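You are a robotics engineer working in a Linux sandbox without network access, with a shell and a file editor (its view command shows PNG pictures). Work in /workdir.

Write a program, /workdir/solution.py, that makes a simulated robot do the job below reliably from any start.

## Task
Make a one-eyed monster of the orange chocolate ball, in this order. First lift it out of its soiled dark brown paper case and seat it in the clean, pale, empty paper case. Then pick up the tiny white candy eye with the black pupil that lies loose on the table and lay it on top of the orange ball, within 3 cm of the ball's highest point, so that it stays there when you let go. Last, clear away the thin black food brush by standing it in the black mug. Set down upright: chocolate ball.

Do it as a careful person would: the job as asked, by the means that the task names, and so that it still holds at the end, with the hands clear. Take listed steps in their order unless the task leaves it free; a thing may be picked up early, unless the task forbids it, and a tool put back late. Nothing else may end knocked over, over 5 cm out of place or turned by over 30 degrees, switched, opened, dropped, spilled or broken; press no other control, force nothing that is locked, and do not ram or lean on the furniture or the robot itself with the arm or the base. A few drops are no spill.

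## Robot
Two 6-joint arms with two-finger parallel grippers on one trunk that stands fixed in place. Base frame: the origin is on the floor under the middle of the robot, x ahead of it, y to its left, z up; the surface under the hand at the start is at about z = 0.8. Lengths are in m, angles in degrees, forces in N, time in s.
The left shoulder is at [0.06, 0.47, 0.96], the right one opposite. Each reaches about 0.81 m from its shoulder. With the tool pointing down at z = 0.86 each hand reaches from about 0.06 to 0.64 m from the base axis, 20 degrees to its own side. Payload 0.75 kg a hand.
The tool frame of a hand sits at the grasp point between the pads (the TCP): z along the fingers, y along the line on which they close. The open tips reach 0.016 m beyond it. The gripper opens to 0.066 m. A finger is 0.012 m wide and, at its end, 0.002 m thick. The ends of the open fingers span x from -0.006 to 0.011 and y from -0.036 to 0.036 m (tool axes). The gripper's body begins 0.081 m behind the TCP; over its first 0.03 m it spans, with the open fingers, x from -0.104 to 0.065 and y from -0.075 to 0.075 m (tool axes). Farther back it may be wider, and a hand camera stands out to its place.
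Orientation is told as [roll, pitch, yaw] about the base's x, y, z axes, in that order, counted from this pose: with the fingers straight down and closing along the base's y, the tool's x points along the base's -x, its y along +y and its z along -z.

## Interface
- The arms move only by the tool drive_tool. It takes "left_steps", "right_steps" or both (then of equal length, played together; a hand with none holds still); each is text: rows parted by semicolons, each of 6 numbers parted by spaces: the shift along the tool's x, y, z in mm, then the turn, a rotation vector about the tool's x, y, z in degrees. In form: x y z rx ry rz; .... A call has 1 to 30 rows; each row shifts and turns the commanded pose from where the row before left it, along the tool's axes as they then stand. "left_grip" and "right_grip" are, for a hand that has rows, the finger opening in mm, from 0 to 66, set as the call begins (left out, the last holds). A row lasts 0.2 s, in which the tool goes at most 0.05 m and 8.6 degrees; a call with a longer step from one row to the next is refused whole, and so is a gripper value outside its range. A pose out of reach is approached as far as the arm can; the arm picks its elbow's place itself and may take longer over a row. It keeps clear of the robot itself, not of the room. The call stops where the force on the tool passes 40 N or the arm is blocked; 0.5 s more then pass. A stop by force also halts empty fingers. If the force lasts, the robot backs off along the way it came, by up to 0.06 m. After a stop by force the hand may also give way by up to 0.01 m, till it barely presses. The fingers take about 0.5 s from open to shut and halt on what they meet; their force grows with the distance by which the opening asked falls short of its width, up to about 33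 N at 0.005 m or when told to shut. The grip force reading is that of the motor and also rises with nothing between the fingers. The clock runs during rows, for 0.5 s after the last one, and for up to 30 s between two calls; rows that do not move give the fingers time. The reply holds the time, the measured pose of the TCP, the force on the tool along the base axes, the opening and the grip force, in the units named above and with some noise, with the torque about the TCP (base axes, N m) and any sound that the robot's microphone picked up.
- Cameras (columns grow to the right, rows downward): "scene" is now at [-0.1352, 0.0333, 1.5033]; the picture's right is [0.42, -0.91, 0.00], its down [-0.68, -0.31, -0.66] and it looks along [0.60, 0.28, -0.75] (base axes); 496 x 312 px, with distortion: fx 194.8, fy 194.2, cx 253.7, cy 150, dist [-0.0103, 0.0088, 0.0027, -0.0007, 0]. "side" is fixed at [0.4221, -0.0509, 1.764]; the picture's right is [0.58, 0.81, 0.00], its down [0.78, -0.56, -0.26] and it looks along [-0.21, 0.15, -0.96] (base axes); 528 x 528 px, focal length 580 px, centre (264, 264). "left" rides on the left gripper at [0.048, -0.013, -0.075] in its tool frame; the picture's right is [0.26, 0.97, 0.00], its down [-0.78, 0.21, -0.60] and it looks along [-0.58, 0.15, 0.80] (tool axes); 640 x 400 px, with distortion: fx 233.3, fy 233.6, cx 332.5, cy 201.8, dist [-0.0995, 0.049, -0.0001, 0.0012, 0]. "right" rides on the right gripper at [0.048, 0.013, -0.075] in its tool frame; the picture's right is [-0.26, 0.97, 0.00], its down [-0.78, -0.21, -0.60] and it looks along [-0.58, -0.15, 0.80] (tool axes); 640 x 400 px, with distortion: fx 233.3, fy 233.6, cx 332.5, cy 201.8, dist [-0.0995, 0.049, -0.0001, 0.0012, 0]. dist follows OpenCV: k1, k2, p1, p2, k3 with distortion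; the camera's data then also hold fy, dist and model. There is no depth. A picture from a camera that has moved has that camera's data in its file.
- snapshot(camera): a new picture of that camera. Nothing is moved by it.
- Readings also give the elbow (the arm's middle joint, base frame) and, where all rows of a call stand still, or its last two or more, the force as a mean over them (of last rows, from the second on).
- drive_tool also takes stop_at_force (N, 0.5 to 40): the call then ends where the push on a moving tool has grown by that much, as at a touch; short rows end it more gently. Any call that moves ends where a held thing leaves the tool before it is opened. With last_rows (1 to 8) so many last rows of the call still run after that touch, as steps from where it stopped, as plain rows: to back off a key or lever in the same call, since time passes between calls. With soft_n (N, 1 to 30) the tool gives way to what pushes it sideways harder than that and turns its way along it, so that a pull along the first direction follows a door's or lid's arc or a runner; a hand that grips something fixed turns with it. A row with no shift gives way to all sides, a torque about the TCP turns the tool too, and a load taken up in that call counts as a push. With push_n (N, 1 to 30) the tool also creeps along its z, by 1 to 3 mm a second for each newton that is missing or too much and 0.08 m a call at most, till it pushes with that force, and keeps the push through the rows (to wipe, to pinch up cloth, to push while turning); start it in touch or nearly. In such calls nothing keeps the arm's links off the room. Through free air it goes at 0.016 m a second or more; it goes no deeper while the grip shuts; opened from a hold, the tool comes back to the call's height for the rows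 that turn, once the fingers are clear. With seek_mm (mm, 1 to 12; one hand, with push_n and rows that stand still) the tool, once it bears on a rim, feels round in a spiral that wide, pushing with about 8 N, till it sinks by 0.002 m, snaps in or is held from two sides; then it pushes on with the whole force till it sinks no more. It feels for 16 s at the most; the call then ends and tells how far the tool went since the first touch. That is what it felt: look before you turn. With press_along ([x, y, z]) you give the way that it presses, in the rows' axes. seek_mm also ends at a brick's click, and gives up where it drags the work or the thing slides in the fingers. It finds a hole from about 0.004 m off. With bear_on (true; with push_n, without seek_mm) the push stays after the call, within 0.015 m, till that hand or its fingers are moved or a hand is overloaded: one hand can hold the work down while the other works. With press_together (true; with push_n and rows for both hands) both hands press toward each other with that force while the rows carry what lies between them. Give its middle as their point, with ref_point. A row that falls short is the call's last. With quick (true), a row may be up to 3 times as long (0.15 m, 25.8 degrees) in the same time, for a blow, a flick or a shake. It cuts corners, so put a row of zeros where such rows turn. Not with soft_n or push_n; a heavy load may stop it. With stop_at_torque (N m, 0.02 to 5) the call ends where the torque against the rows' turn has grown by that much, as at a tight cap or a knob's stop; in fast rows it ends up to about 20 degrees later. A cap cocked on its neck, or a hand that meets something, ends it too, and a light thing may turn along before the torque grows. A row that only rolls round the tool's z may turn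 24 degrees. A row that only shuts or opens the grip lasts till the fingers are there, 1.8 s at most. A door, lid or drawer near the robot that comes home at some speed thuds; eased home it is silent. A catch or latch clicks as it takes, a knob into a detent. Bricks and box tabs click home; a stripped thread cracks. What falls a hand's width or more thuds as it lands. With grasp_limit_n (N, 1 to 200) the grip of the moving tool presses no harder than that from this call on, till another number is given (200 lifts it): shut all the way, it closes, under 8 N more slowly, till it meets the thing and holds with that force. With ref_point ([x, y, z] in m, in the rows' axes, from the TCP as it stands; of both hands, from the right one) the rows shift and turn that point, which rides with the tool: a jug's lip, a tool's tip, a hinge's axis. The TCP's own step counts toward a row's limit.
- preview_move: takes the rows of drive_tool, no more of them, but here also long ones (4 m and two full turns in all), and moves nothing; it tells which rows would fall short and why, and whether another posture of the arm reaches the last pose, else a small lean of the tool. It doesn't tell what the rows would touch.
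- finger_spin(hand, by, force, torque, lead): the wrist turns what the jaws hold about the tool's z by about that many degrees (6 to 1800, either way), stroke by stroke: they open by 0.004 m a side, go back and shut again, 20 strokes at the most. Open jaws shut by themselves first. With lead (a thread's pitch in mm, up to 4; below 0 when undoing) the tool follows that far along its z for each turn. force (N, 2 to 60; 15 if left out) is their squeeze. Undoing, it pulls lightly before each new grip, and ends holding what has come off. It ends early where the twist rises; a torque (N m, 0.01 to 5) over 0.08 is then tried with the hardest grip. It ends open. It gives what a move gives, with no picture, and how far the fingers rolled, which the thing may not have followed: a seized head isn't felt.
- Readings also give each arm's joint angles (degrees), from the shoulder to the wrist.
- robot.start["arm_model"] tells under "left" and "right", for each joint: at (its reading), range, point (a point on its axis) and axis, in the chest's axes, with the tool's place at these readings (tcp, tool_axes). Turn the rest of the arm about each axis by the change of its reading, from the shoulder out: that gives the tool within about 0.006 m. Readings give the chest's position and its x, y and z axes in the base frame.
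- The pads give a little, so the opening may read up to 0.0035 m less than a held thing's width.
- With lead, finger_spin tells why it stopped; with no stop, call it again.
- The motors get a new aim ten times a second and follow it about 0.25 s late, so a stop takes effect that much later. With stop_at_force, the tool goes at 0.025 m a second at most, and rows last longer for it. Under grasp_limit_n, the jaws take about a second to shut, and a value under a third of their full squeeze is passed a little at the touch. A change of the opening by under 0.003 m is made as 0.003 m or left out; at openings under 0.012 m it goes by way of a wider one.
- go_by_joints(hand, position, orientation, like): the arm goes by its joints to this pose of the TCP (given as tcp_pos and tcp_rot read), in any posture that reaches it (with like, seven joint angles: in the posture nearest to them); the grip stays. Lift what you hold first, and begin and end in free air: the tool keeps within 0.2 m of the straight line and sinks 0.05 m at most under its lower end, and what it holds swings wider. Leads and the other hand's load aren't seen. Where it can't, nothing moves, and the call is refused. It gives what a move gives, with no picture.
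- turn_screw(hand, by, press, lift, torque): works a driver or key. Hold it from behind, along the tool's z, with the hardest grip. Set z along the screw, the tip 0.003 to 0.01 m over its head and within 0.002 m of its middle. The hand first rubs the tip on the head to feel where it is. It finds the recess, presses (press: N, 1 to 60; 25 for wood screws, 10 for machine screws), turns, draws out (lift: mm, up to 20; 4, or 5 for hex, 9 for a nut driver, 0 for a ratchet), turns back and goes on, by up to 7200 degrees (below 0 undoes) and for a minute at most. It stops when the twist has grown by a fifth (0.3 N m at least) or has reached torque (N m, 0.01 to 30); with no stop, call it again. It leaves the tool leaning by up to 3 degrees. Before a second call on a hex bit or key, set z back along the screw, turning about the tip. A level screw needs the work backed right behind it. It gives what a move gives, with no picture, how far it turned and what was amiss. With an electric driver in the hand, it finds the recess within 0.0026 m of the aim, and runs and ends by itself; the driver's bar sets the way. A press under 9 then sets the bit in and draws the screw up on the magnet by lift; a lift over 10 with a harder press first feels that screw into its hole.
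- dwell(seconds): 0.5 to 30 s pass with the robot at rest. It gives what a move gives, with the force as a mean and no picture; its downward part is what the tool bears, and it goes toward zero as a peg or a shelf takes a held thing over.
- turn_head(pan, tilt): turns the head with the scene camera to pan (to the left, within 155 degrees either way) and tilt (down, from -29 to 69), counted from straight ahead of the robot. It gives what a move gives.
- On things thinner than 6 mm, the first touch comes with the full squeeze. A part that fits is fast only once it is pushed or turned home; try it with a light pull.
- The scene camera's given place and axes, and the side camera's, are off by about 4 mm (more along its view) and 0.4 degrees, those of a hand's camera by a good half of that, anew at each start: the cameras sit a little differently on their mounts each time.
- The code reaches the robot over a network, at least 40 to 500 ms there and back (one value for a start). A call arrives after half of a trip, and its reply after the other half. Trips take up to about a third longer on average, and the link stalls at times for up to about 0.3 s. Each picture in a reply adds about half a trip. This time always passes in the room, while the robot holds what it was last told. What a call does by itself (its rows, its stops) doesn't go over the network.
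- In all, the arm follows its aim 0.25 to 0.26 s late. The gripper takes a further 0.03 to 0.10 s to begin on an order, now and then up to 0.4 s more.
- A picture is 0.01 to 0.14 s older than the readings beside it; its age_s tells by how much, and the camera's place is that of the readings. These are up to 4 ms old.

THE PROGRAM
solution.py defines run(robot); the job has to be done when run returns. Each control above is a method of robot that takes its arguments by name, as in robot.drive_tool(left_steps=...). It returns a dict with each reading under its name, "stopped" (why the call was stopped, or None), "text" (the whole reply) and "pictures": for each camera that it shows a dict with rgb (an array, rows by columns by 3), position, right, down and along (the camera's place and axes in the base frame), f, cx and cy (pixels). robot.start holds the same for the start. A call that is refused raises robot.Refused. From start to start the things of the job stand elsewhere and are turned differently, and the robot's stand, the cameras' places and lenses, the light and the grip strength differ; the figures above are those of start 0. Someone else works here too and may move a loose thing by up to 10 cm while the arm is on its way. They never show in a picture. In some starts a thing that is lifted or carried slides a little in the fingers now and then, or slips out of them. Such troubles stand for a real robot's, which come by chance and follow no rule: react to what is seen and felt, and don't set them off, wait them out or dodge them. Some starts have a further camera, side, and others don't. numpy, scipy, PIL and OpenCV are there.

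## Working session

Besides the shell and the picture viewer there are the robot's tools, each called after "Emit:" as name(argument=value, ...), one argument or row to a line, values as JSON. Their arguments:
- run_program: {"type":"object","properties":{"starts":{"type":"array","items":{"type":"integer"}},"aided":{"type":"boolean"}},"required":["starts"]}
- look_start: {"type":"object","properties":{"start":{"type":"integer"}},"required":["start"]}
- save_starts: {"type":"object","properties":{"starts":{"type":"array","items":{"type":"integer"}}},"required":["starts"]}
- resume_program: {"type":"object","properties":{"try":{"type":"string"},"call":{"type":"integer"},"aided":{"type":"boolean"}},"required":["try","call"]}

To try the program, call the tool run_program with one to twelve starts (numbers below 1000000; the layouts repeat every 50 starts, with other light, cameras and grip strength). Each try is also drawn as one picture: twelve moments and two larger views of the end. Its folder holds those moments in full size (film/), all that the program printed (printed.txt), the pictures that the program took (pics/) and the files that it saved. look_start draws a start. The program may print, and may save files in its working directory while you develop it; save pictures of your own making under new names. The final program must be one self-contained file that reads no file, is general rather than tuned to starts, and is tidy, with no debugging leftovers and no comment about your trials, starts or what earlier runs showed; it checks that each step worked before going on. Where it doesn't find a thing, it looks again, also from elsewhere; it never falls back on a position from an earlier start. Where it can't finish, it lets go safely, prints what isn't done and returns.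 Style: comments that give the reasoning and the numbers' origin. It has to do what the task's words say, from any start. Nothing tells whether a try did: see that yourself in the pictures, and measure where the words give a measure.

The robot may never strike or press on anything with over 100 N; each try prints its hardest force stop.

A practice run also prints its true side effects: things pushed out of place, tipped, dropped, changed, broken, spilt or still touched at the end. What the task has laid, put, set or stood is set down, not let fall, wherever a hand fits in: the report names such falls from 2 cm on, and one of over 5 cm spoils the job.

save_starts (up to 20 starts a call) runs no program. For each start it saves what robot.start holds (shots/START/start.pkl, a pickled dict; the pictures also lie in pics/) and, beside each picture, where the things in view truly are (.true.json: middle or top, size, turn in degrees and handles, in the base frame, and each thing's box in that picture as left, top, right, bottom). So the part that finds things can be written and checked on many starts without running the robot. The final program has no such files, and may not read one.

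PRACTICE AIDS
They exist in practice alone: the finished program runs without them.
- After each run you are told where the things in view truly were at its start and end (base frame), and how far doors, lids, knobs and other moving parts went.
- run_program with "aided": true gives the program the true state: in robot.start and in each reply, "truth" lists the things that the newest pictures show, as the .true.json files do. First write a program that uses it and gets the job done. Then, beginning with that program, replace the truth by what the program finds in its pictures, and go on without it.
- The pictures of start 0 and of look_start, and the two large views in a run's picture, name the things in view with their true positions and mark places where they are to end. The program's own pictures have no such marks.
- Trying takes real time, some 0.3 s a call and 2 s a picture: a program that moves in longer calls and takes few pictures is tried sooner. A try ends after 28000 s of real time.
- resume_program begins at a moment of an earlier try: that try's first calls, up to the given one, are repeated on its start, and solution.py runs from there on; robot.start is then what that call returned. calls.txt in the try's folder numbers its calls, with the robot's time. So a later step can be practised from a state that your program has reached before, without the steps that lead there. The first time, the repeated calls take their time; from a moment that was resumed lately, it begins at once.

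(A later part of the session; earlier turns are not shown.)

```bash
cd /workdir; cat src/e_cal.py src/f1_ball.py src/f2_eye.py src/f3_case.py src/f4_brush.py
```

```text
# ---------------------------------------------------------------- calibration

def finger_outline(opening):
    """Points on the three edges that outline each fingertip, their directions and a point inside."""
    points, along, inside = [], [], []
    for side in (-1, 1):
        near = np.array([TIP_HALF, side * (opening / 2 + 0.00015), 0.0])
        far = near * [-1, 1, 1]
        edges = ((near, far - near, np.linspace(0.3, 0.7, 4)),
                 (far, 0.03 * np.array([-FLARE_FAR, side * FLARE_IN, -1]), np.linspace(0.15, 0.9, 10)),
                 (near + [0, side * TIP_THICK, 0], 0.02 * np.array([FLARE_NEAR, side * FLARE_OUT, -1]),
                  np.linspace(0.2, 0.9, 10)))
        for first, direction, parts in edges:
            points += [first + direction * part for part in parts]
            along += [direction * 0.01] * len(parts)
            inside += [[0.002, side * (opening / 2 + 0.0015), -0.01]] * len(parts)
    return np.array(points), np.array(along), np.array(inside)


def calibrate_mount(arm, views):
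    """Fit the camera's place on the hand to the outline of the black fingers in its pictures."""
    place, axes = arm.lens_place, arm.lens_axes
    spread = np.repeat([0.002, np.radians(0.2)], 3)     # the mount's stated error

    def seen(view, points, x):
        view.place, view.axes = place + x[:3] * spread[:3], rot(x[3:] * spread[3:]) @ axes
        return view.pixels(points)

    x = np.zeros(6)
    for reach in (18, 9, 5, 3):     # px; 18 covers three times the stated error
        found = []
        for view in views:
            points, along, inside = finger_outline(view.opening)
            pixels = seen(view, points, x)
            across = unit((seen(view, points + along, x) - pixels) @ [[0, 1], [-1, 0]])
            across *= np.sign(((pixels - seen(view, inside, x)) * across).sum(1))[:, None]
            steps = np.arange(-reach - 3, reach + 3.1, 0.25)
            profiles = sample(view.rgb[..., 0], pixels[:, None] + across[:, None] * steps[:, None])
            # The edge is a rise out of black within 5 px; only bright backgrounds count.
            rise = (profiles[:, 20:] - profiles[:, :-20]) * (profiles[:, :-20] < 75)
            edge = steps[0] + 0.25 * half_way(profiles[..., None], rise.argmax(1), 20)
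            good = rise.max(1) > 80
            found.append((view, points[good], (pixels + across * edge[:, None])[good], across[good]))

        def misses(x):
            return np.concatenate([0.3 * x] + [((seen(view, points, x) - pixels) * across).sum(1)
                                               for view, points, pixels, across in found])

        x = least_squares(misses, x, loss="soft_l1", f_scale=0.3).x
    fitting = np.sum(np.abs(misses(x)[6:]) < 0.7)
    if fitting < 40:
        raise Trouble("the %s fingertips don't show clearly in their camera" % arm.side)
    arm.lens_place, arm.lens_axes = place + x[:3] * spread[:3], rot(x[3:] * spread[3:]) @ axes
    for view in views:
        arm.mount(view, view.q)
        arm.mask_fingers(view)


def table_matches(views, step, reach):
    """Spots of the table's pattern that two views share: (view, its ray, other view, its ray).

    The views are compared as seen from above, where they differ by little more than a shift
    of up to reach. Rays are in the cameras' own axes.
    """
    grid = level_grid((0.2, 0.76, -0.5, 0.6), TABLE, step)
    half, reach = 12, int(reach / step)
    plans = []
    for view in views:
        plan, valid = view.plan(np.log(view.grey), grid)
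        ray = grid - view.place
        valid &= np.hypot(ray[..., 0], ray[..., 1]) < -1.7 * ray[..., 2]    # steeper than 30 degrees
        pattern = (blur(plan, 1.0, valid) - blur(plan, 5.0, valid)) * valid     # without the shadows
        plans.append((pattern, cv2.erode(valid.astype(np.uint8), np.ones((2 * half + 1,) * 2),
                                         borderValue=0)))
    matches = []
    for i, (pattern, valid) in enumerate(plans):
        corners = cv2.goodFeaturesToTrack(pattern, 120, 0.002, half, mask=valid, blockSize=9)
        for j, (other, other_valid) in enumerate(plans[:i] if corners is not None else []):
            other = np.pad(other, reach)
            pairs = []
            for c, r in corners[:, 0].astype(int):
                if not other_valid[r, c]:
                    continue
                fit = cv2.matchTemplate(other[r - half:r + half + 2 * reach + 1,
                                              c - half:c + half + 2 * reach + 1],
                                        pattern[r - half:r + half + 1, c - half:c + half + 1],
                                        cv2.TM_CCOEFF_NORMED)
                _, best, _, (u, v) = cv2.minMaxLoc(fit)
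                if best < 0.75 or not (0 < u < 2 * reach and 0 < v < 2 * reach):
                    continue
                # A parabola through the peak gives the fraction of a cell.
                shift = [k - reach + (a - b) / (2 * (a + b - 2 * best) - 1e-9) for k, a, b in
                         ((v, fit[v - 1, u], fit[v + 1, u]), (u, fit[v, u - 1], fit[v, u + 1]))]
                pairs.append([grid[r, c], grid[r, c] + np.r_[shift, 0] * step])
            matches += [(i, (a - views[i].place) @ views[i].axes, j,
                         (b - views[j].place) @ views[j].axes) for a, b in pairs]
    return [np.array(column) for column in zip(*matches)]


def calibrate_joints(arms, views):
    """Find the joints' offsets at which all views agree on where the table's pattern lies.

    Returns the median disagreement that is left.
    """
    # What to expect: the wrists carry most of the stated 2 to 6 degrees, the tips some millimetres.
    spread = np.r_[np.radians([1, 1, 1, 3, 3, 3]), [0.002] * 3]

    def adopt(x):
        for arm, values in zip(arms, x.reshape(-1, 9) * spread):
            arm.offsets, arm.tip = values[:6], TIP + values[6:]
        for view in views:
            view.arm.mount(view, view.q)

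    def spots(index, rays):
        places = np.array([view.place for view in views])[index]
        rays = np.einsum("nij,nj->ni", np.array([view.axes for view in views])[index], rays)
        return places[:, :2] + rays[:, :2] * (TABLE - places[:, 2:]) / rays[:, 2:]

    x = np.concatenate([np.r_[arm.offsets, arm.tip - TIP] / spread for arm in arms])
    # Six degrees at 0.4 m shift the pattern by 40 mm. Things that stand up from the table give
    # false matches, which the tightening loss leaves out.
    for step, reach, scales in ((0.002, 0.05, (8, 3, 1.5)), (0.002, 0.016, (2, 1)),
                                (0.001, 0.005, (0.5,))):
        matches = table_matches(views, step, reach)
        if not matches or len(matches[0]) < 60:
            raise Trouble("the hand cameras share too little of the table's pattern")

        def misses(x):
            adopt(x)
            return 1000 * (spots(*matches[:2]) - spots(*matches[2:]))

        for scale in scales:
            for _ in range(3):
                weight = 1 / np.sqrt(scale ** 2 + (misses(x) ** 2).sum(1, keepdims=True))
                weight *= weight * scale
                x = least_squares(lambda x: np.r_[x, (misses(x) * weight).ravel()], x, max_nfev=4).x
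        left = np.median(np.linalg.norm(misses(x), axis=1)) / 1000
    return left


# ---------------------------------------------------------------- finding the ball

def orange(rgb):
    """The ball's colour: the wood has over half as much green as red, and twice this much blue."""
    red, green, blue = np.moveaxis(rgb, -1, 0)
    return (green < 0.47 * red) & (blue < 0.16 * red) & (red > 70)


def fit_ball(view, way):
    """Fit a sphere to the outline near where way (from the camera) puts it.

    Returns the corrected way and the share of the whole outline that was seen and fits.
    """
    turns = np.linspace(0, 2 * np.pi, 120, endpoint=False)
    for slack in (0.3, 0.12, 0.05):
        axis, size = unit(way), np.arcsin(min(BALL_R / np.linalg.norm(way), 0.7))
        first = unit(np.cross(axis, view.axes[:, 1]))
        out = np.outer(np.cos(turns), first) + np.outer(np.sin(turns), np.cross(axis, first))
        reach = slack * size * view.f + 5       # px; an edge is up to 5 px wide
        angles = size + np.arange(-reach, reach, 0.25) / view.f
        points = view.place + np.cos(angles)[:, None] * axis + np.sin(angles)[:, None] * out[:, None]
        profiles = view.sample(view.rgb, points)
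        redness = profiles @ [1.0, -1.0, -1.0]
        drop = (redness[:, :-20] - redness[:, 20:]) * orange(profiles[:, :-20])
        starts = drop.argmax(1)
        edges = angles[0] + 0.25 * half_way(profiles, starts, 20) / view.f
        rays = np.cos(edges)[:, None] * axis + np.sin(edges)[:, None] * out
        rays = rays[(drop.max(1) > 25) & view.shows(view.place + rays)]
        if len(rays) < 20:
            return way, 0.0

        def misses(way):
            size = np.arcsin(min(BALL_R / np.linalg.norm(way), 0.7))
            return (np.arccos(np.clip(rays @ unit(way), -1, 1)) - size) * view.f

        way = least_squares(misses, way, loss="cauchy", f_scale=0.5, x_scale=0.001).x
    return way, np.sum(np.abs(misses(way)) < 0.8) / len(turns)


def find_balls(view, zone=ZONE):
    """Orange balls as (share of the outline that fits, middle); the size tells the distance."""
    mask = (orange(blur(view.rgb, 0.7)) * view.free).astype(np.uint8)
    mask = cv2.morphologyEx(mask, cv2.MORPH_CLOSE, disc(2))
    _, labels, stats, _ = cv2.connectedComponentsWithStats(mask)
    balls = []
    for blob in 1 + np.argsort(-stats[1:, cv2.CC_STAT_AREA])[:4]:
        if stats[blob, cv2.CC_STAT_AREA] < 100:
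            break
        rays = view.rays(np.argwhere(labels == blob)[:, ::-1])
        axis = unit(rays.mean(0))
        # A disc's radius is the root of twice its mean squared distance from the middle.
        size = np.sqrt(2 * np.mean(np.arccos(np.clip(rays @ axis, -1, 1)) ** 2))
        way, share = fit_ball(view, axis * BALL_R / np.sin(size))
        middle = view.place + way
        # The distance is good to a tenth, and the ball is either on the table or in a hand.
        far = np.linalg.norm(way)
        if share > 0.35 and (abs(middle[2] - BALL_Z) < 0.1 * far or far < 0.125):
            if far > 0.22:      # from afar its known height tells the distance better
                middle = view.place + way * (BALL_Z - view.place[2]) / way[2]
            if in_zone(middle, zone):
                balls.append((share, middle))
    return sorted(balls, key=lambda ball: -ball[0])


# ---------------------------------------------------------------- finding the eye

def find_pupils(view, zone=ZONE, z=TABLE + EYE_H):
    """Small dark dots at height z as (clearness, place), the clearest first.

    In this light the white of the eye looks just like the wood, so only the pupil stands out.
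    A dot is clear if it is much darker than the darkest spot on a ring round it, and that spot
    little darker than the ring's mean: lines, crossings of the lace and knots all fail at this.
    """
    step = 0.0005
    grid = level_grid(zone, z, step)
    plan, valid = view.plan(view.grey, grid)
    plan = blur(plan, 0.0006 / step) * valid
    kernel = ring(0.0042 / step)
    darkest = cv2.erode(plan, kernel, borderValue=0)
    mean = cv2.filter2D(plan, -1, kernel / kernel.sum()) + 1
    clearness = (2 * darkest - plan - mean) / mean
    # A pupil has to be 3 px across, and on something light: shadows take away up to a half.
    clearness *= valid & (np.linalg.norm(grid - view.place, axis=-1) < view.f * PUPIL_R / 1.4)
    clearness *= mean > 0.3 * view.wood()
    dots = []
    for r, c in peaks(clearness, 0.14, 10):
        window = np.s_[r - 7:r + 8, c - 7:c + 8]
        weight = np.maximum(darkest[r, c] + plan[r, c] - 2 * plan[window], 0) * disc(7)
        place = np.tensordot(weight, grid[window], 2) / weight.sum()
        # Threads that run outward from the dot, past where the white would end, count against it.
        dots.append((clearness[r, c] - 3 * view.threads(place, 0.008), place))
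    return sorted((dot for dot in dots if dot[0] > 0.14), key=lambda dot: -dot[0])


# ---------------------------------------------------------------- finding the clean case and the mug

def fit_circle(view, middle, radius, edges):
    """Fit a level circle to the places where edges(profiles) finds it along outward lines.

    Returns the middle, the share of the circle that shows, and the share that also fits.
    """
    out = circle(120)
    radii = radius + np.arange(-0.009, 0.0091, 0.00025)
    for _ in range(2):
        points = middle + out[:, None] * radii[:, None]
        shown = view.shows(points[:, ::18]).all(1)
        index, clear = edges(view.sample(view.rgb, points))
        found = (middle + out * (radii[0] + 0.00025 * index)[:, None])[shown & clear]
        if len(found) < 15:
            return middle, shown.mean(), 0.0

        def misses(xy):
            return 1000 * (np.linalg.norm(found[:, :2] - xy, axis=1) - radius)

        middle = np.r_[least_squares(misses, middle[:2], loss="cauchy", x_scale=0.001).x, middle[2]]
    return middle, shown.mean(), np.sum(np.abs(misses(middle[:2])) < 2) / len(out)


def case_edges(profiles):
    """Going outward, the paper's shaded inside gives way to something at least a seventh lighter."""
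    # The mean over five lines, two pleats, evens out the teeth of the rim.
    light = uniform_filter1d(profiles @ [0.0, 1.0, 1.5] + 10, 5, axis=0, mode="wrap")
    rise = np.log(light[:, 24:] / light[:, :-24])
    return half_way(light[..., None], rise.argmax(1), 24), rise.max(1) > 0.14


def find_cases(view, zone=ZONE):
    """Pale paper cases as (share of the rim that fits, middle of the rim), the clearest first."""
    step = 0.0015
    grid = level_grid(np.add(zone, [-0.05, 0.05, -0.05, 0.05]), CASE_Z, step)
    plan, valid = view.plan(np.log(view.rgb @ np.float32([0, 1, 1.5]) + 10), grid)
    slope = np.stack(np.gradient(blur(plan, 1.2, valid)), -1)
    # Faint and strong edges get the same vote, for the circles that they run round.
    slope *= (valid / (np.linalg.norm(slope, axis=-1) + 0.03))[..., None]
    kernel = ring(CASE_R / step)
    outward = np.indices(kernel.shape) - len(kernel) // 2
    votes = sum(cv2.filter2D(slope[..., k], -1, outward[k] * kernel / (kernel.sum() * CASE_R / step))
                for k in (0, 1))
    cases = []
    for r, c in peaks(votes * in_zone(grid, zone).astype(np.float32), 0.12, 12)[:6]:
        middle, shown, fitting = fit_circle(view, grid[r, c], CASE_R, case_edges)
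        if fitting < max(0.25, 0.6 * shown):
            continue
        inside, outside = middle + np.vstack([0.02 * circle(60), 0.03 * circle(60)]), middle + 0.048 * circle(60)
        inside, outside = (view.sample(view.rgb, part[view.shows(part)]) for part in (inside, outside))
        if not len(inside) or not len(outside):
            continue
        # The paper keeps about 0.45 of the table's green and 0.35 of its blue. The soiled case
        # and the mug are far darker, the ball has no blue, and the lace is full of threads.
        red, green, blue = np.median(inside, 0) / np.percentile(outside, 70, 0)
        if 0.27 < green < 0.7 and 0.17 < blue < 0.9 * red and view.threads(middle, 0.025) < 0.07:
            cases.append((fitting, middle))
    return sorted(cases, key=lambda case: -case[0])


def find_pleats(view, middle):
    """A case within 10 mm of middle, by the rhythm of its rim: (how well it keeps it, middle).

    This needs a close view, but only a third of the rim: the rest may be behind the ball.
    """
    middles = level_grid(np.repeat(middle[:2], 2) + [-0.01, 0.01, -0.01, 0.01], CASE_Z, 0.0007)
    beat = np.tile([1, 1j, -1, -1j], PLEATS)
    total = 0
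    for radius in (CASE_R - 0.0015, CASE_R):
        points = middles[:, :, None] + radius * circle(4 * PLEATS)
        # Two pleats at a time give a phase; faint and strong ones get the same vote.
        phase = uniform_filter1d(np.log(view.sample(view.grey, points)) * beat, 8, mode="wrap")
        shown = uniform_filter1d(1.0 * view.shows(points), 8, mode="wrap") > 0.99
        total = total + np.mean(shown * phase / (np.abs(phase) + 0.015), -1) / 2
    peak = np.unravel_index(np.abs(total).argmax(), total.shape)
    return abs(total[peak]) / max(shown[peak].mean(), 0.35), middles[peak]


def rim_edges(profiles):
    """The mug's rim is a pale line, lighter than what lies 3 mm to either side."""
    light = np.log(profiles @ [0.0, 1.0, 1.5] + 10)
    ridge = light[:, 12:-12] - np.maximum(light[:, :-24], light[:, 24:])
    return 12 + ridge.argmax(1), ridge.max(1) > 0.08


def find_mugs(view, zone=ZONE):
    """Dark mugs with a pale rim, as (share of the rim that fits, its middle), the clearest first."""
    step = 0.001
    grid = level_grid(np.add(zone, [-0.05, 0.05, -0.05, 0.05]), MUG_Z, step)
    plan, valid = view.plan(np.log(view.rgb @ np.float32([0, 1, 1.5]) + 10), grid)
    ridge = cv2.morphologyEx(blur(plan, 0.8), cv2.MORPH_TOPHAT, disc(0.004 / step))
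    kernel = ring(RIM_R / step)
    votes = cv2.filter2D(np.minimum(ridge / 0.2, 1) * valid, -1, kernel / kernel.sum())
    mugs = []
    for r, c in peaks(votes * in_zone(grid, zone).astype(np.float32), 0.25, 15)[:8]:
        middle, shown, fitting = fit_circle(view, grid[r, c], RIM_R, rim_edges)
        body = np.vstack([at_height(middle, z) + 0.025 * circle(12) for z in (TABLE + 0.02, TABLE + 0.05)])
        body = view.sample(view.grey, body[view.shows(body)])
        if (fitting > max(0.3, 0.55 * shown) and len(body) and np.median(body) < 0.45 * view.wood()
                and view.threads(middle, 0.025) < 0.07):
            mugs.append((fitting, middle))
    return sorted(mugs, key=lambda mug: -mug[0])


def handle_places(mug, view):
    """Which of 36 directions the mug's handle may lie in: all but those where the table shows."""
    arc = np.array([[0.06, 0.076], [0.072, 0.055], [0.064, 0.035]])     # from the axis, above the table
    points = at_height(mug, TABLE) + circle(36)[:, None] * arc[:, :1] + UP * arc[:, 1:]
    # The handle is 10 mm thick and each point may be 4 mm off, so look all round it.
    near = points[:, :, None] + 0.004 * np.vstack([np.eye(3), -np.eye(3)])
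    light = (view.sample(view.grey, near) > 0.55 * view.wood()) & view.shows(near)
    return ~light.all(2).any(1)


# ---------------------------------------------------------------- finding the brush

def trace_brush(view, point, way):
    """Follow a dark line on the table from a point on it, both ways.

    Returns (length seen, [bristle end, handle end]), or None if it can't be the brush.
    """
    along, across = np.arange(-0.17, 0.17, 0.001), np.arange(-0.009, 0.0091, 0.0005)
    for reach in (0.025, 0.06, 0.17):
        side = np.cross(UP, way)
        strip = point + along[:, None, None] * way + across[:, None] * side
        grey = uniform_filter1d(view.sample(view.grey, strip), 3, axis=0)
        ground = np.minimum(grey[:, :5].mean(1), grey[:, -5:].mean(1))
        open_table = view.shows(strip[:, ::18]).all(1) & (ground > 0.3 * view.wood())
        dark = np.maximum(0.92 - grey / ground[:, None], 0)
        width = dark.sum(1) * 0.5   # mm of black: 4 at the brush's waist, 1 at its point
        runs = label(binary_closing(open_table & (width > 0.7), np.ones(7)))[0]
        run = np.nonzero(runs == np.bincount(runs[150:190], np.minimum(runs[150:190], 1)).argmax())[0]
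        fit = run[(np.abs(along[run]) < reach) & open_table[run] & (width[run] > 0.7)]
        if len(fit) < 20:
            return None
        centres = dark[fit] ** 2 @ across / (dark[fit] ** 2).sum(1)
        line = least_squares(lambda x: 1000 * (x[0] + x[1] * along[fit] - centres), [0, 0],
                             loss="cauchy", f_scale=0.5)
        point, way = point + side * line.x[0], unit(way + side * line.x[1])
    length, waist = along[run[-1]] - along[run[0]], np.percentile(width[run], 75)
    # The lace's threads are thinner, bent, and swell by 2 mm wherever others cross them.
    swell = np.percentile(np.abs(np.diff(width[run[::4]])), 85)
    if not (0.045 < length < BRUSH_L + 0.015 and 2.4 < waist < 7 and swell < 0.8
            and np.percentile(np.abs(line.fun), 80) < 0.6):
        return None
    # An end is the brush's own if bare table follows it; else it is hidden or over the edge.
    own = [open_table[max(run[0] - 6, 0):run[0]].all(), open_table[run[-1]:run[-1] + 6].all()]
    if not any(own) or (all(own) and length < BRUSH_L - 0.025):
        return None
    middle = np.mean(np.array([along[run[0]] + BRUSH_L / 2, along[run[-1]] - BRUSH_L / 2])[own])
    # Near the bristles it has half the width of its waist, near the other end over 0.8 of it.
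    stout = np.where(own, [width[run[8:25]].mean() / waist, width[run[-25:-8]].mean() / waist], 0.7)
    ends = point + np.outer(middle + np.array([-0.5, 0.5]) * BRUSH_L, way)
    return length, ends[np.argsort(stout)]


def find_brushes(view, zone=ZONE):
    """Thin, straight, black things on the table as (length seen, both ends), the longest first."""
    step = 0.002
    grid = level_grid(zone, BRUSH_Z, step)
    plan, valid = view.plan(blur(view.grey, 1.0), grid)
    plan, cells = plan * valid, np.indices(plan.shape).astype(np.float32)
    best, ways = np.zeros_like(plan), np.zeros(plan.shape + (3,))
    for way in circle(72)[:36]:
        # A line is darker than the table 8 mm to both sides of it, over 44 mm of its length.
        shift = np.float32([-way[1], way[0]])[:, None, None] * 0.008 / step
        ground = np.minimum(*(cv2.remap(plan, *(cells + sign * shift)[::-1], cv2.INTER_LINEAR)
                              for sign in (-1, 1)))
        dark = np.clip(1 - plan / (ground + 1), -0.3, 1) * valid * (ground > 0.3 * view.wood())
        kernel = cv2.line(np.zeros((23, 23), np.float32), np.int32(11.5 - 11 * way[1::-1]),
                          np.int32(11.5 + 11 * way[1::-1]), 1)
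        score = cv2.filter2D(dark, -1, kernel / kernel.sum())
        ways[score > best], best = way, np.maximum(score, best)
    traced = [trace_brush(view, grid[r, c], ways[r, c]) for r, c in peaks(best, 0.3, 15)[:6]]
    return sorted(filter(None, traced), key=lambda brush: -brush[0])
```

```bash
cd /workdir; cat src/g_room.py src/h_work.py
```

```text
# ---------------------------------------------------------------- keeping clear

def hand_points(opening):
    """Points on the gripper's skin, from its tips in tool axes, at most 25 mm apart."""
    fingers = finger_corners(opening, (0.0, 0.006, 0.013, 0.022, 0.035, 0.055, 0.08)).reshape(-1, 3)
    # The body's stated box, continued back to the wrist, and the camera that stands out from it.
    box = itertools.product(np.linspace(-0.104, 0.065, 8), np.linspace(-0.075, 0.075, 7),
                            (-0.081, -0.105, -0.13, -0.155))
    camera = itertools.product((0.048, 0.065), (-0.035, 0.0, 0.035), (-0.068,))
    return np.vstack([fingers, np.array(list(box) + list(camera)) - TIP])


def stand_off(tip, tool):
    """Where a hand waits and looks before it goes to tip: drawn back till it is above the mug."""
    return tip - tool[:, 2] * max(0.07, (SAFE_Z - tip[2]) / -tool[2, 2])


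def approach(tip, tool):
    """The poses that a grasp passes through: on the way in, at the thing, and lifting it."""
    far = stand_off(tip, tool)
    return [(place, tool) for place in (far, (far + tip) / 2, tip, tip + 0.045 * UP)]


class Room:
    """Where the things were last seen, and how near a hand comes to them."""

    # Each thing as upright posts under its noted place: their radius, and a padding all round.
    SHAPES = {"ball": (0, BALL_R), "soiled case": (CASE_R + 0.001, 0), "mug": (MUG_R, 0),
              "clean case": (CASE_R + 0.001, 0), "eye": (EYE_R, 0), "brush": (0, 0.004),
              "standing brush": (0.065, 0)}

    def __init__(self):
        self.at = {}                        # by name: a middle, or the two ends of the brush
        self.lost = {}                      # by name: where to begin the search
        self.seat = None                    # the case that the ball is known to sit in
        self.handle = np.ones(36, bool)     # the directions in which the mug's handle may lie

    def note(self, name, place):
        if name == "mug" and (name not in self.at or apart(place, self.at[name]) > MOVED):
            self.handle[:] = True
        self.at[name] = place
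        self.lost.pop(name, None)
        if name == "ball" and self.seat:
            self.at[self.seat] = at_height(place, CASE_Z)

    def lose(self, name):
        self.lost[name] = middle_of(self.at.pop(name))
        return Trouble("the %s isn't where it was" % name)

    def on_spot(self, place):
        """The things that stand on one spot, as the ball and its case do."""
        return [name for name, spot in self.at.items() if apart(spot, place) < 0.015]

    def posts(self, without):
        """Rows of x, y, top, radius, padding."""
        posts = [(*spot, *self.SHAPES[name]) for name, place in self.at.items() if name not in without
                 for spot in (np.linspace(*place, 24) if name == "brush" else [place])]
        if "mug" in self.at:
            posts += [(*spot[:2], TABLE + 0.066, 0, 0.02)
                      for spot in self.at["mug"] + 0.058 * circle(36)[self.handle]]
        return np.array(posts).reshape(-1, 5)

    def clearance(self, tip, tool, points, without=()):
        """The least gap between these points of a hand and the room, less what they may be off.

        That is 2 mm at the fingertips and grows by 3 degrees' worth with the distance from them.
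        The last 15 mm of the fingers may come down on the table.
        """
        far = np.linalg.norm(points * [1, 0, 1], axis=1)
        x, y, z = (tip + points @ tool.T).T
        gaps = np.minimum(np.where(far > 0.015, z - TABLE, 1),
                          np.maximum(BACK_X - x, z - BACK_Z))
        posts = self.posts(without)
        if len(posts):
            aside = np.hypot(x[:, None] - posts[:, 0], y[:, None] - posts[:, 1]) - posts[:, 3]
            above = z[:, None] - posts[:, 2]
            outside = np.hypot(np.maximum(aside, 0), np.maximum(above, 0))
            depth = np.minimum(np.maximum(aside, above), 0)
            gaps = np.minimum(gaps, (outside + depth - posts[:, 4]).min(1))
        return (gaps - 0.002 - 0.05 * far).min()

    def merit(self, arm, poses, points, without=()):
        """How well an arm can take all these poses: 1 with room to spare, -9 not at all.

        Enough to spare is 8 mm from the things and 8 degrees from the joints' limits. An elbow
        bent by under 45 degrees costs a little: friction then reads as nearly the 40 N of a stop.
        """
        merit, bend = 1.0, np.radians(45)
        for tip, tool in poses:
            q = arm.joints(tip, tool)
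            if q is None:
                return -9.0
            gap = self.clearance(tip, tool, points, without)
            if gap < -0.002:    # margins and all, the gripper's body is smaller than its box
                return -9.0
            merit = min(merit, arm.leeway(q) / np.radians(8), gap / 0.008)
            bend = min(bend, q[2] - arm.chain.straight)
        return merit - (45 - np.degrees(bend)) / 80

    def best_yaw(self, arm, place, lean, grasp, mm, without=()):
        """(merit, tool axes) of the best way to turn a hand for a grasp at this lean and opening.

        grasp gives the fingertips' place for the thing's place and the tool axes.
        """
        points, without = hand_points(mm / 1000), self.on_spot(place) + list(without)
        tools = {turn: attitude(arm.bearing(place) + np.radians(turn), lean) for turn in range(-60, 61, 10)}
        return best((self.merit(arm, approach(grasp(place, tool), tool), points, without)
                     - abs(turn) / 500, tool) for turn, tool in tools.items())


# ---------------------------------------------------------------- moving, looking and holding

# Fingertip poses of the left hand (x, y, z, yaw, lean in degrees) from which its camera covers
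# its half of the zone; the right hand's are mirrored. They differ enough to tell the joints'
# errors apart, and keep 65 mm above the mug, since the arm isn't calibrated yet.
SURVEY = [(0.30, 0.35, 1.00, 0, -12), (0.28, 0.15, 0.99, -20, -15), (0.35, 0.15, 1.00, 5, -6),
          (0.41, 0.21, 0.98, -20, 0), (0.42, 0.13, 0.97, -50, 25), (0.36, 0.27, 0.96, 10, 25),
          (0.46, 0.35, 0.97, -65, 5)]
PARK = (0.30, 0.45, 1.05, 0, 0)
MIRROR_Y = 0.05     # the middle of the things

FINDERS = {"ball": find_balls, "clean case": find_cases, "mug": find_mugs, "eye": find_pupils,
           "brush": find_brushes}

# What a hand holds, and the pose and the openings (held, in m, and open, in mm) of its grasp.
Hold = collections.namedtuple("Hold", "arm name place tip tool width mm")


def posture(arm, x, y, z, yaw, lean):
    return arm.joints(np.array([x, MIRROR_Y + arm.sign * (y - MIRROR_Y), z]),
                      attitude(np.radians(arm.sign * yaw), np.radians(lean)))


class Worker:
    """Both arms and the head, with what they know of the room."""

    def __init__(self, robot):
        self.robot, self.room, self.hold, self.troubled = robot, Room(), None, False
        self.arms = [Arm(robot, "right"), Arm(robot, "left")]
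        self.head_shift = np.zeros(3)       # the head camera's true place less its stated one

    # ------------------------------------------------------------ getting about

    def travel(self, arm, goal, pace=0.035):
        """Go by the joints, pace a row, with the arm raised at the shoulder no more than needed."""
        points = np.vstack([hand_points(arm.opening), arm.load])

        def gap(q):
            return self.room.clearance(*arm.pose(q), points)

        def raised(q, height):
            tip = arm.pose(q)[0]
            return q - np.eye(6)[1] * max(height - tip[2], 0) / apart(tip, arm.chain.shoulder)

        if gap(goal) < -0.005:
            raise Trouble("there is no room for the %s hand" % arm.side)
        for _ in range(7):      # out of a case or the mug the only way is up
            if gap(arm.q) < 0:
                arm.rise(0.02)
        enough = min(0.02, gap(arm.q), gap(goal)) - 0.002
        # A load is kept low, so that a slip is a short fall; else the way leads over anything.
        lowest = min(arm.pose()[0][2], arm.pose(goal)[0][2]) if self.hold else SAFE_Z
        for height in np.arange(lowest, 1.2, 0.012):
            marks = np.array([arm.q] + [raised(q, height) for q in np.linspace(arm.q, goal, 7)] + [goal])
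            gone = np.r_[0, np.cumsum(np.abs(np.diff(marks, axis=0) * LEVERS).max(1))]
            stops = np.linspace(0, gone[-1], int(gone[-1] / pace) + 2)[1:]
            path = np.column_stack([np.interp(stops, gone, joint) for joint in marks.T])
            if all(arm.leeway(q) > -np.radians(3.5) and gap(q) >= enough for q in path):
                return arm.follow(path)
        raise Trouble("the %s arm finds no free way" % arm.side)

    def park(self, arm):
        if np.abs(posture(arm, *PARK) - arm.q).max() > np.radians(5):
            self.travel(arm, posture(arm, *PARK))

    def hover(self, arm, tip, tool, pace=0.035):
        """Bring one hand to a pose in free air, with the other out of its way."""
        self.park(self.arms[arm is self.arms[0]])
        goal = arm.joints(tip, tool)
        if goal is None:
            raise Trouble("the %s arm doesn't reach" % arm.side)
        self.travel(arm, goal, pace)

    # ------------------------------------------------------------ looking

    def survey(self):
        """Calibrate on a round of pictures of the table, and find the things in them."""
        room, views = self.room, []
        for arm in self.arms:
            arm.jump(posture(arm, *PARK))
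        for arm in self.arms:
            own = []
            for pose in SURVEY:
                self.travel(arm, posture(arm, *pose))
                own.append(arm.look())
            self.park(arm)
            calibrate_mount(arm, own)
            views += own
        left = calibrate_joints(self.arms, views)
        print("# cal", left)  # DEV
        room.seat = "soiled case"
        for name, find in FINDERS.items():
            room.lost[name] = np.array([0.36, MIRROR_Y, TABLE])
            sights = [(*sight, view) for view in views for sight in find(view)]
            if sights:
                # What merely looks like the thing from one side isn't seen there from the others.
                _, agreed = best((sum(s[0] for s in group), group) for group in (
                    [s for s in sights if apart(middle_of(s[1]), middle_of(place)) < MOVED]
                    for _, place, _ in sights))
                for _, place, view in sorted(agreed, key=lambda sight: sight[0]):
                    self.note(name, place, view)
                print("# found", name, len(agreed), len(sights), 1000 * room.at[name].ravel())  # DEV
        self.robot.turn_head(pan=5, tilt=52)
        view = self.head_view()
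        shifts = [room.at[name] - place for name in ("ball", "clean case", "mug") if name in room.at
                  for _, place in FINDERS[name](view, around(room.at[name], 0.03))[:1]]
        self.head_shift = np.median(shifts, 0) * [1, 1, 0] if shifts else np.zeros(3)
        print("# head", 1000 * np.array(shifts).ravel())  # DEV

    def note(self, name, place, view):
        self.room.note(name, place)
        if name == "mug":
            self.room.handle &= handle_places(place, view)

    def head_view(self):
        view = View(self.robot.snapshot(camera="scene")["pictures"]["scene"])
        view.place += self.head_shift
        return view

    def sight(self, name, view):
        """Where a view shows a thing that may have been moved by 10 cm, or None."""
        before = self.room.at[name]
        places = [place for _, place in FINDERS[name](view, around(middle_of(before), 0.14))]
        print("# sight", name, [1000 * (place - before).ravel() for place in places])  # DEV
        # A part of the brush doesn't always tell which end is which.
        either_way = places + [place[::-1] for place in places if name == "brush"]
        return ([place for place in either_way if apart(place, before) < MOVED] + places + [None])[0]

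    def measure(self, name, view):
        """Note where a view shows a thing that should be in it. If it has moved, plans are void."""
        before, place = self.room.at[name], self.sight(name, view)
        if place is None:
            raise self.room.lose(name)
        self.note(name, place, view)
        if apart(place, before) > MOVED:
            raise Trouble("the %s has moved" % name)
        return place

    def watch_mug(self, view):
        """The mug is tall enough to be in a hand's way. If it shows anywhere, it must be in place."""
        place = self.sight("mug", view)
        place = self.sight("mug", self.head_view()) if place is None else place
        if place is not None and apart(place, self.room.at["mug"]) > 2 * MOVED:
            self.room.note("mug", place)
            raise self.room.lose("mug")

    def view_of(self, spot, distance=0.25, turns=(0, -30, 30)):
        """A picture with a spot in the band that the fingers leave free, 7 degrees off their line."""
        options = []
        for arm, lean, turn in itertools.product([self.hold.arm] if self.hold else self.arms,
                                                 (10, 25, 40), turns):
            tool = attitude(arm.bearing(spot) + np.radians(turn), np.radians(lean))
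            tip = spot - tool @ (distance * np.array([-0.12, 0, 0.99]) + arm.lens_place)
            merit = self.room.merit(arm, [(tip, tool)], np.vstack([hand_points(0.066), arm.load]))
            options.append((merit - lean / 100 - abs(turn) / 500 - apart(tip, arm.pose()[0]) / 3,
                            arm, tip, tool))
        merit, arm, tip, tool = best(options)
        if merit < -5:
            return None
        self.hover(arm, tip, tool)
        return arm.look()

    def search(self, name):
        """Look over the zone for a lost thing, outward from where it was last known to be."""
        hint = at_height(self.room.lost[name], MUG_Z if name == "mug" else TABLE)
        # The free band covers 0.12 by 0.3 m of the table; each place comes into several pictures.
        spots = level_grid(np.add(ZONE, [0.04, 0, 0.06, 0]), hint[2], 0.08)[:, ::2].reshape(-1, 3)
        for spot in [hint] + sorted(spots, key=lambda spot: apart(spot, hint)):
            view = self.view_of(spot)
            sights = FINDERS[name](view) if view else []
            print("# search", name, 1000 * spot, [(score, 1000 * place.ravel()) for score, place in sights])  # DEV
            if sights:
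                self.note(name, sights[0][1], view)
                return True
        return False

    # ------------------------------------------------------------ holding

    def pick_up(self, arm, name, newtons, widths, load):
        """Shut the open jaws on a thing; load is its outline, from the tips in tool axes."""
        mm = round(1000 * arm.opening)
        arm.grip(0, newtons)
        print("# grip", name, arm.opening, arm.squeeze)  # DEV
        if not widths[0] < arm.opening < widths[1]:
            arm.grip(mm)
            raise Trouble("the fingers have missed the %s" % name)
        self.hold = Hold(arm, name, self.room.at.pop(name), *arm.pose(), arm.opening, mm)
        arm.load = load

    def still_held(self):
        return self.hold.arm.opening > 0.6 * self.hold.width

    def check_hold(self):
        if not self.still_held():
            raise Trouble("the %s has slipped out" % self.hold.name)

    def let_go(self, place):
        """Open the jaws, note where the thing should now be, and draw the hand back."""
        hold, arm = self.hold, self.hold.arm
        arm.grip(min(hold.mm, FULL_OPEN))
        self.hold, arm.load = None, np.empty((0, 3))
        if place is not None:
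            self.room.note(hold.name, place)
        arm.rise(0.045)

    def put_back(self):
        """Set the held thing down where it was taken, or next to there if that place is taken."""
        hold, arm = self.hold, self.hold.arm
        points = np.vstack([hand_points(hold.mm / 1000), arm.load])
        points = points[(hold.tip + points @ hold.tool.T)[:, 2] > TABLE + 0.012]
        own = [name for name in self.room.on_spot(hold.place) if "case" in name and hold.name == "ball"]
        for shift in np.vstack([np.zeros(3), 0.05 * circle(8), 0.09 * circle(12)]):
            tip = hold.tip + shift
            poses = [(tip, hold.tool), (tip + 0.045 * UP, hold.tool)]
            if self.room.merit(arm, poses, points, () if shift.any() else own) > -5:
                break
        if apart(arm.pose()[0], tip) > 0.005:
            self.hover(arm, tip + 0.045 * UP, hold.tool, pace=0.02)
        self.check_hold()
        arm.lower(tip + 0.004 * UP, hold.tool, 0.016)    # it may have slid down in the fingers
        self.let_go(hold.place + shift)

    def recover(self):
        """After trouble: put back what is held, and get both hands clear."""
        if self.hold:
            arm = self.hold.arm
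            arm.send([arm.aim] * 3)     # time for the jaws to shut if they are empty
            if self.still_held():
                self.put_back()
            else:
                self.room.lost[self.hold.name] = arm.pose()[0]
                self.let_go(None)
        for arm in self.arms:
            if arm.pose()[0][2] < TABLE + 0.04:
                arm.rise(0.045)
            self.park(arm)
            arm.jump(posture(arm, *PARK))
```

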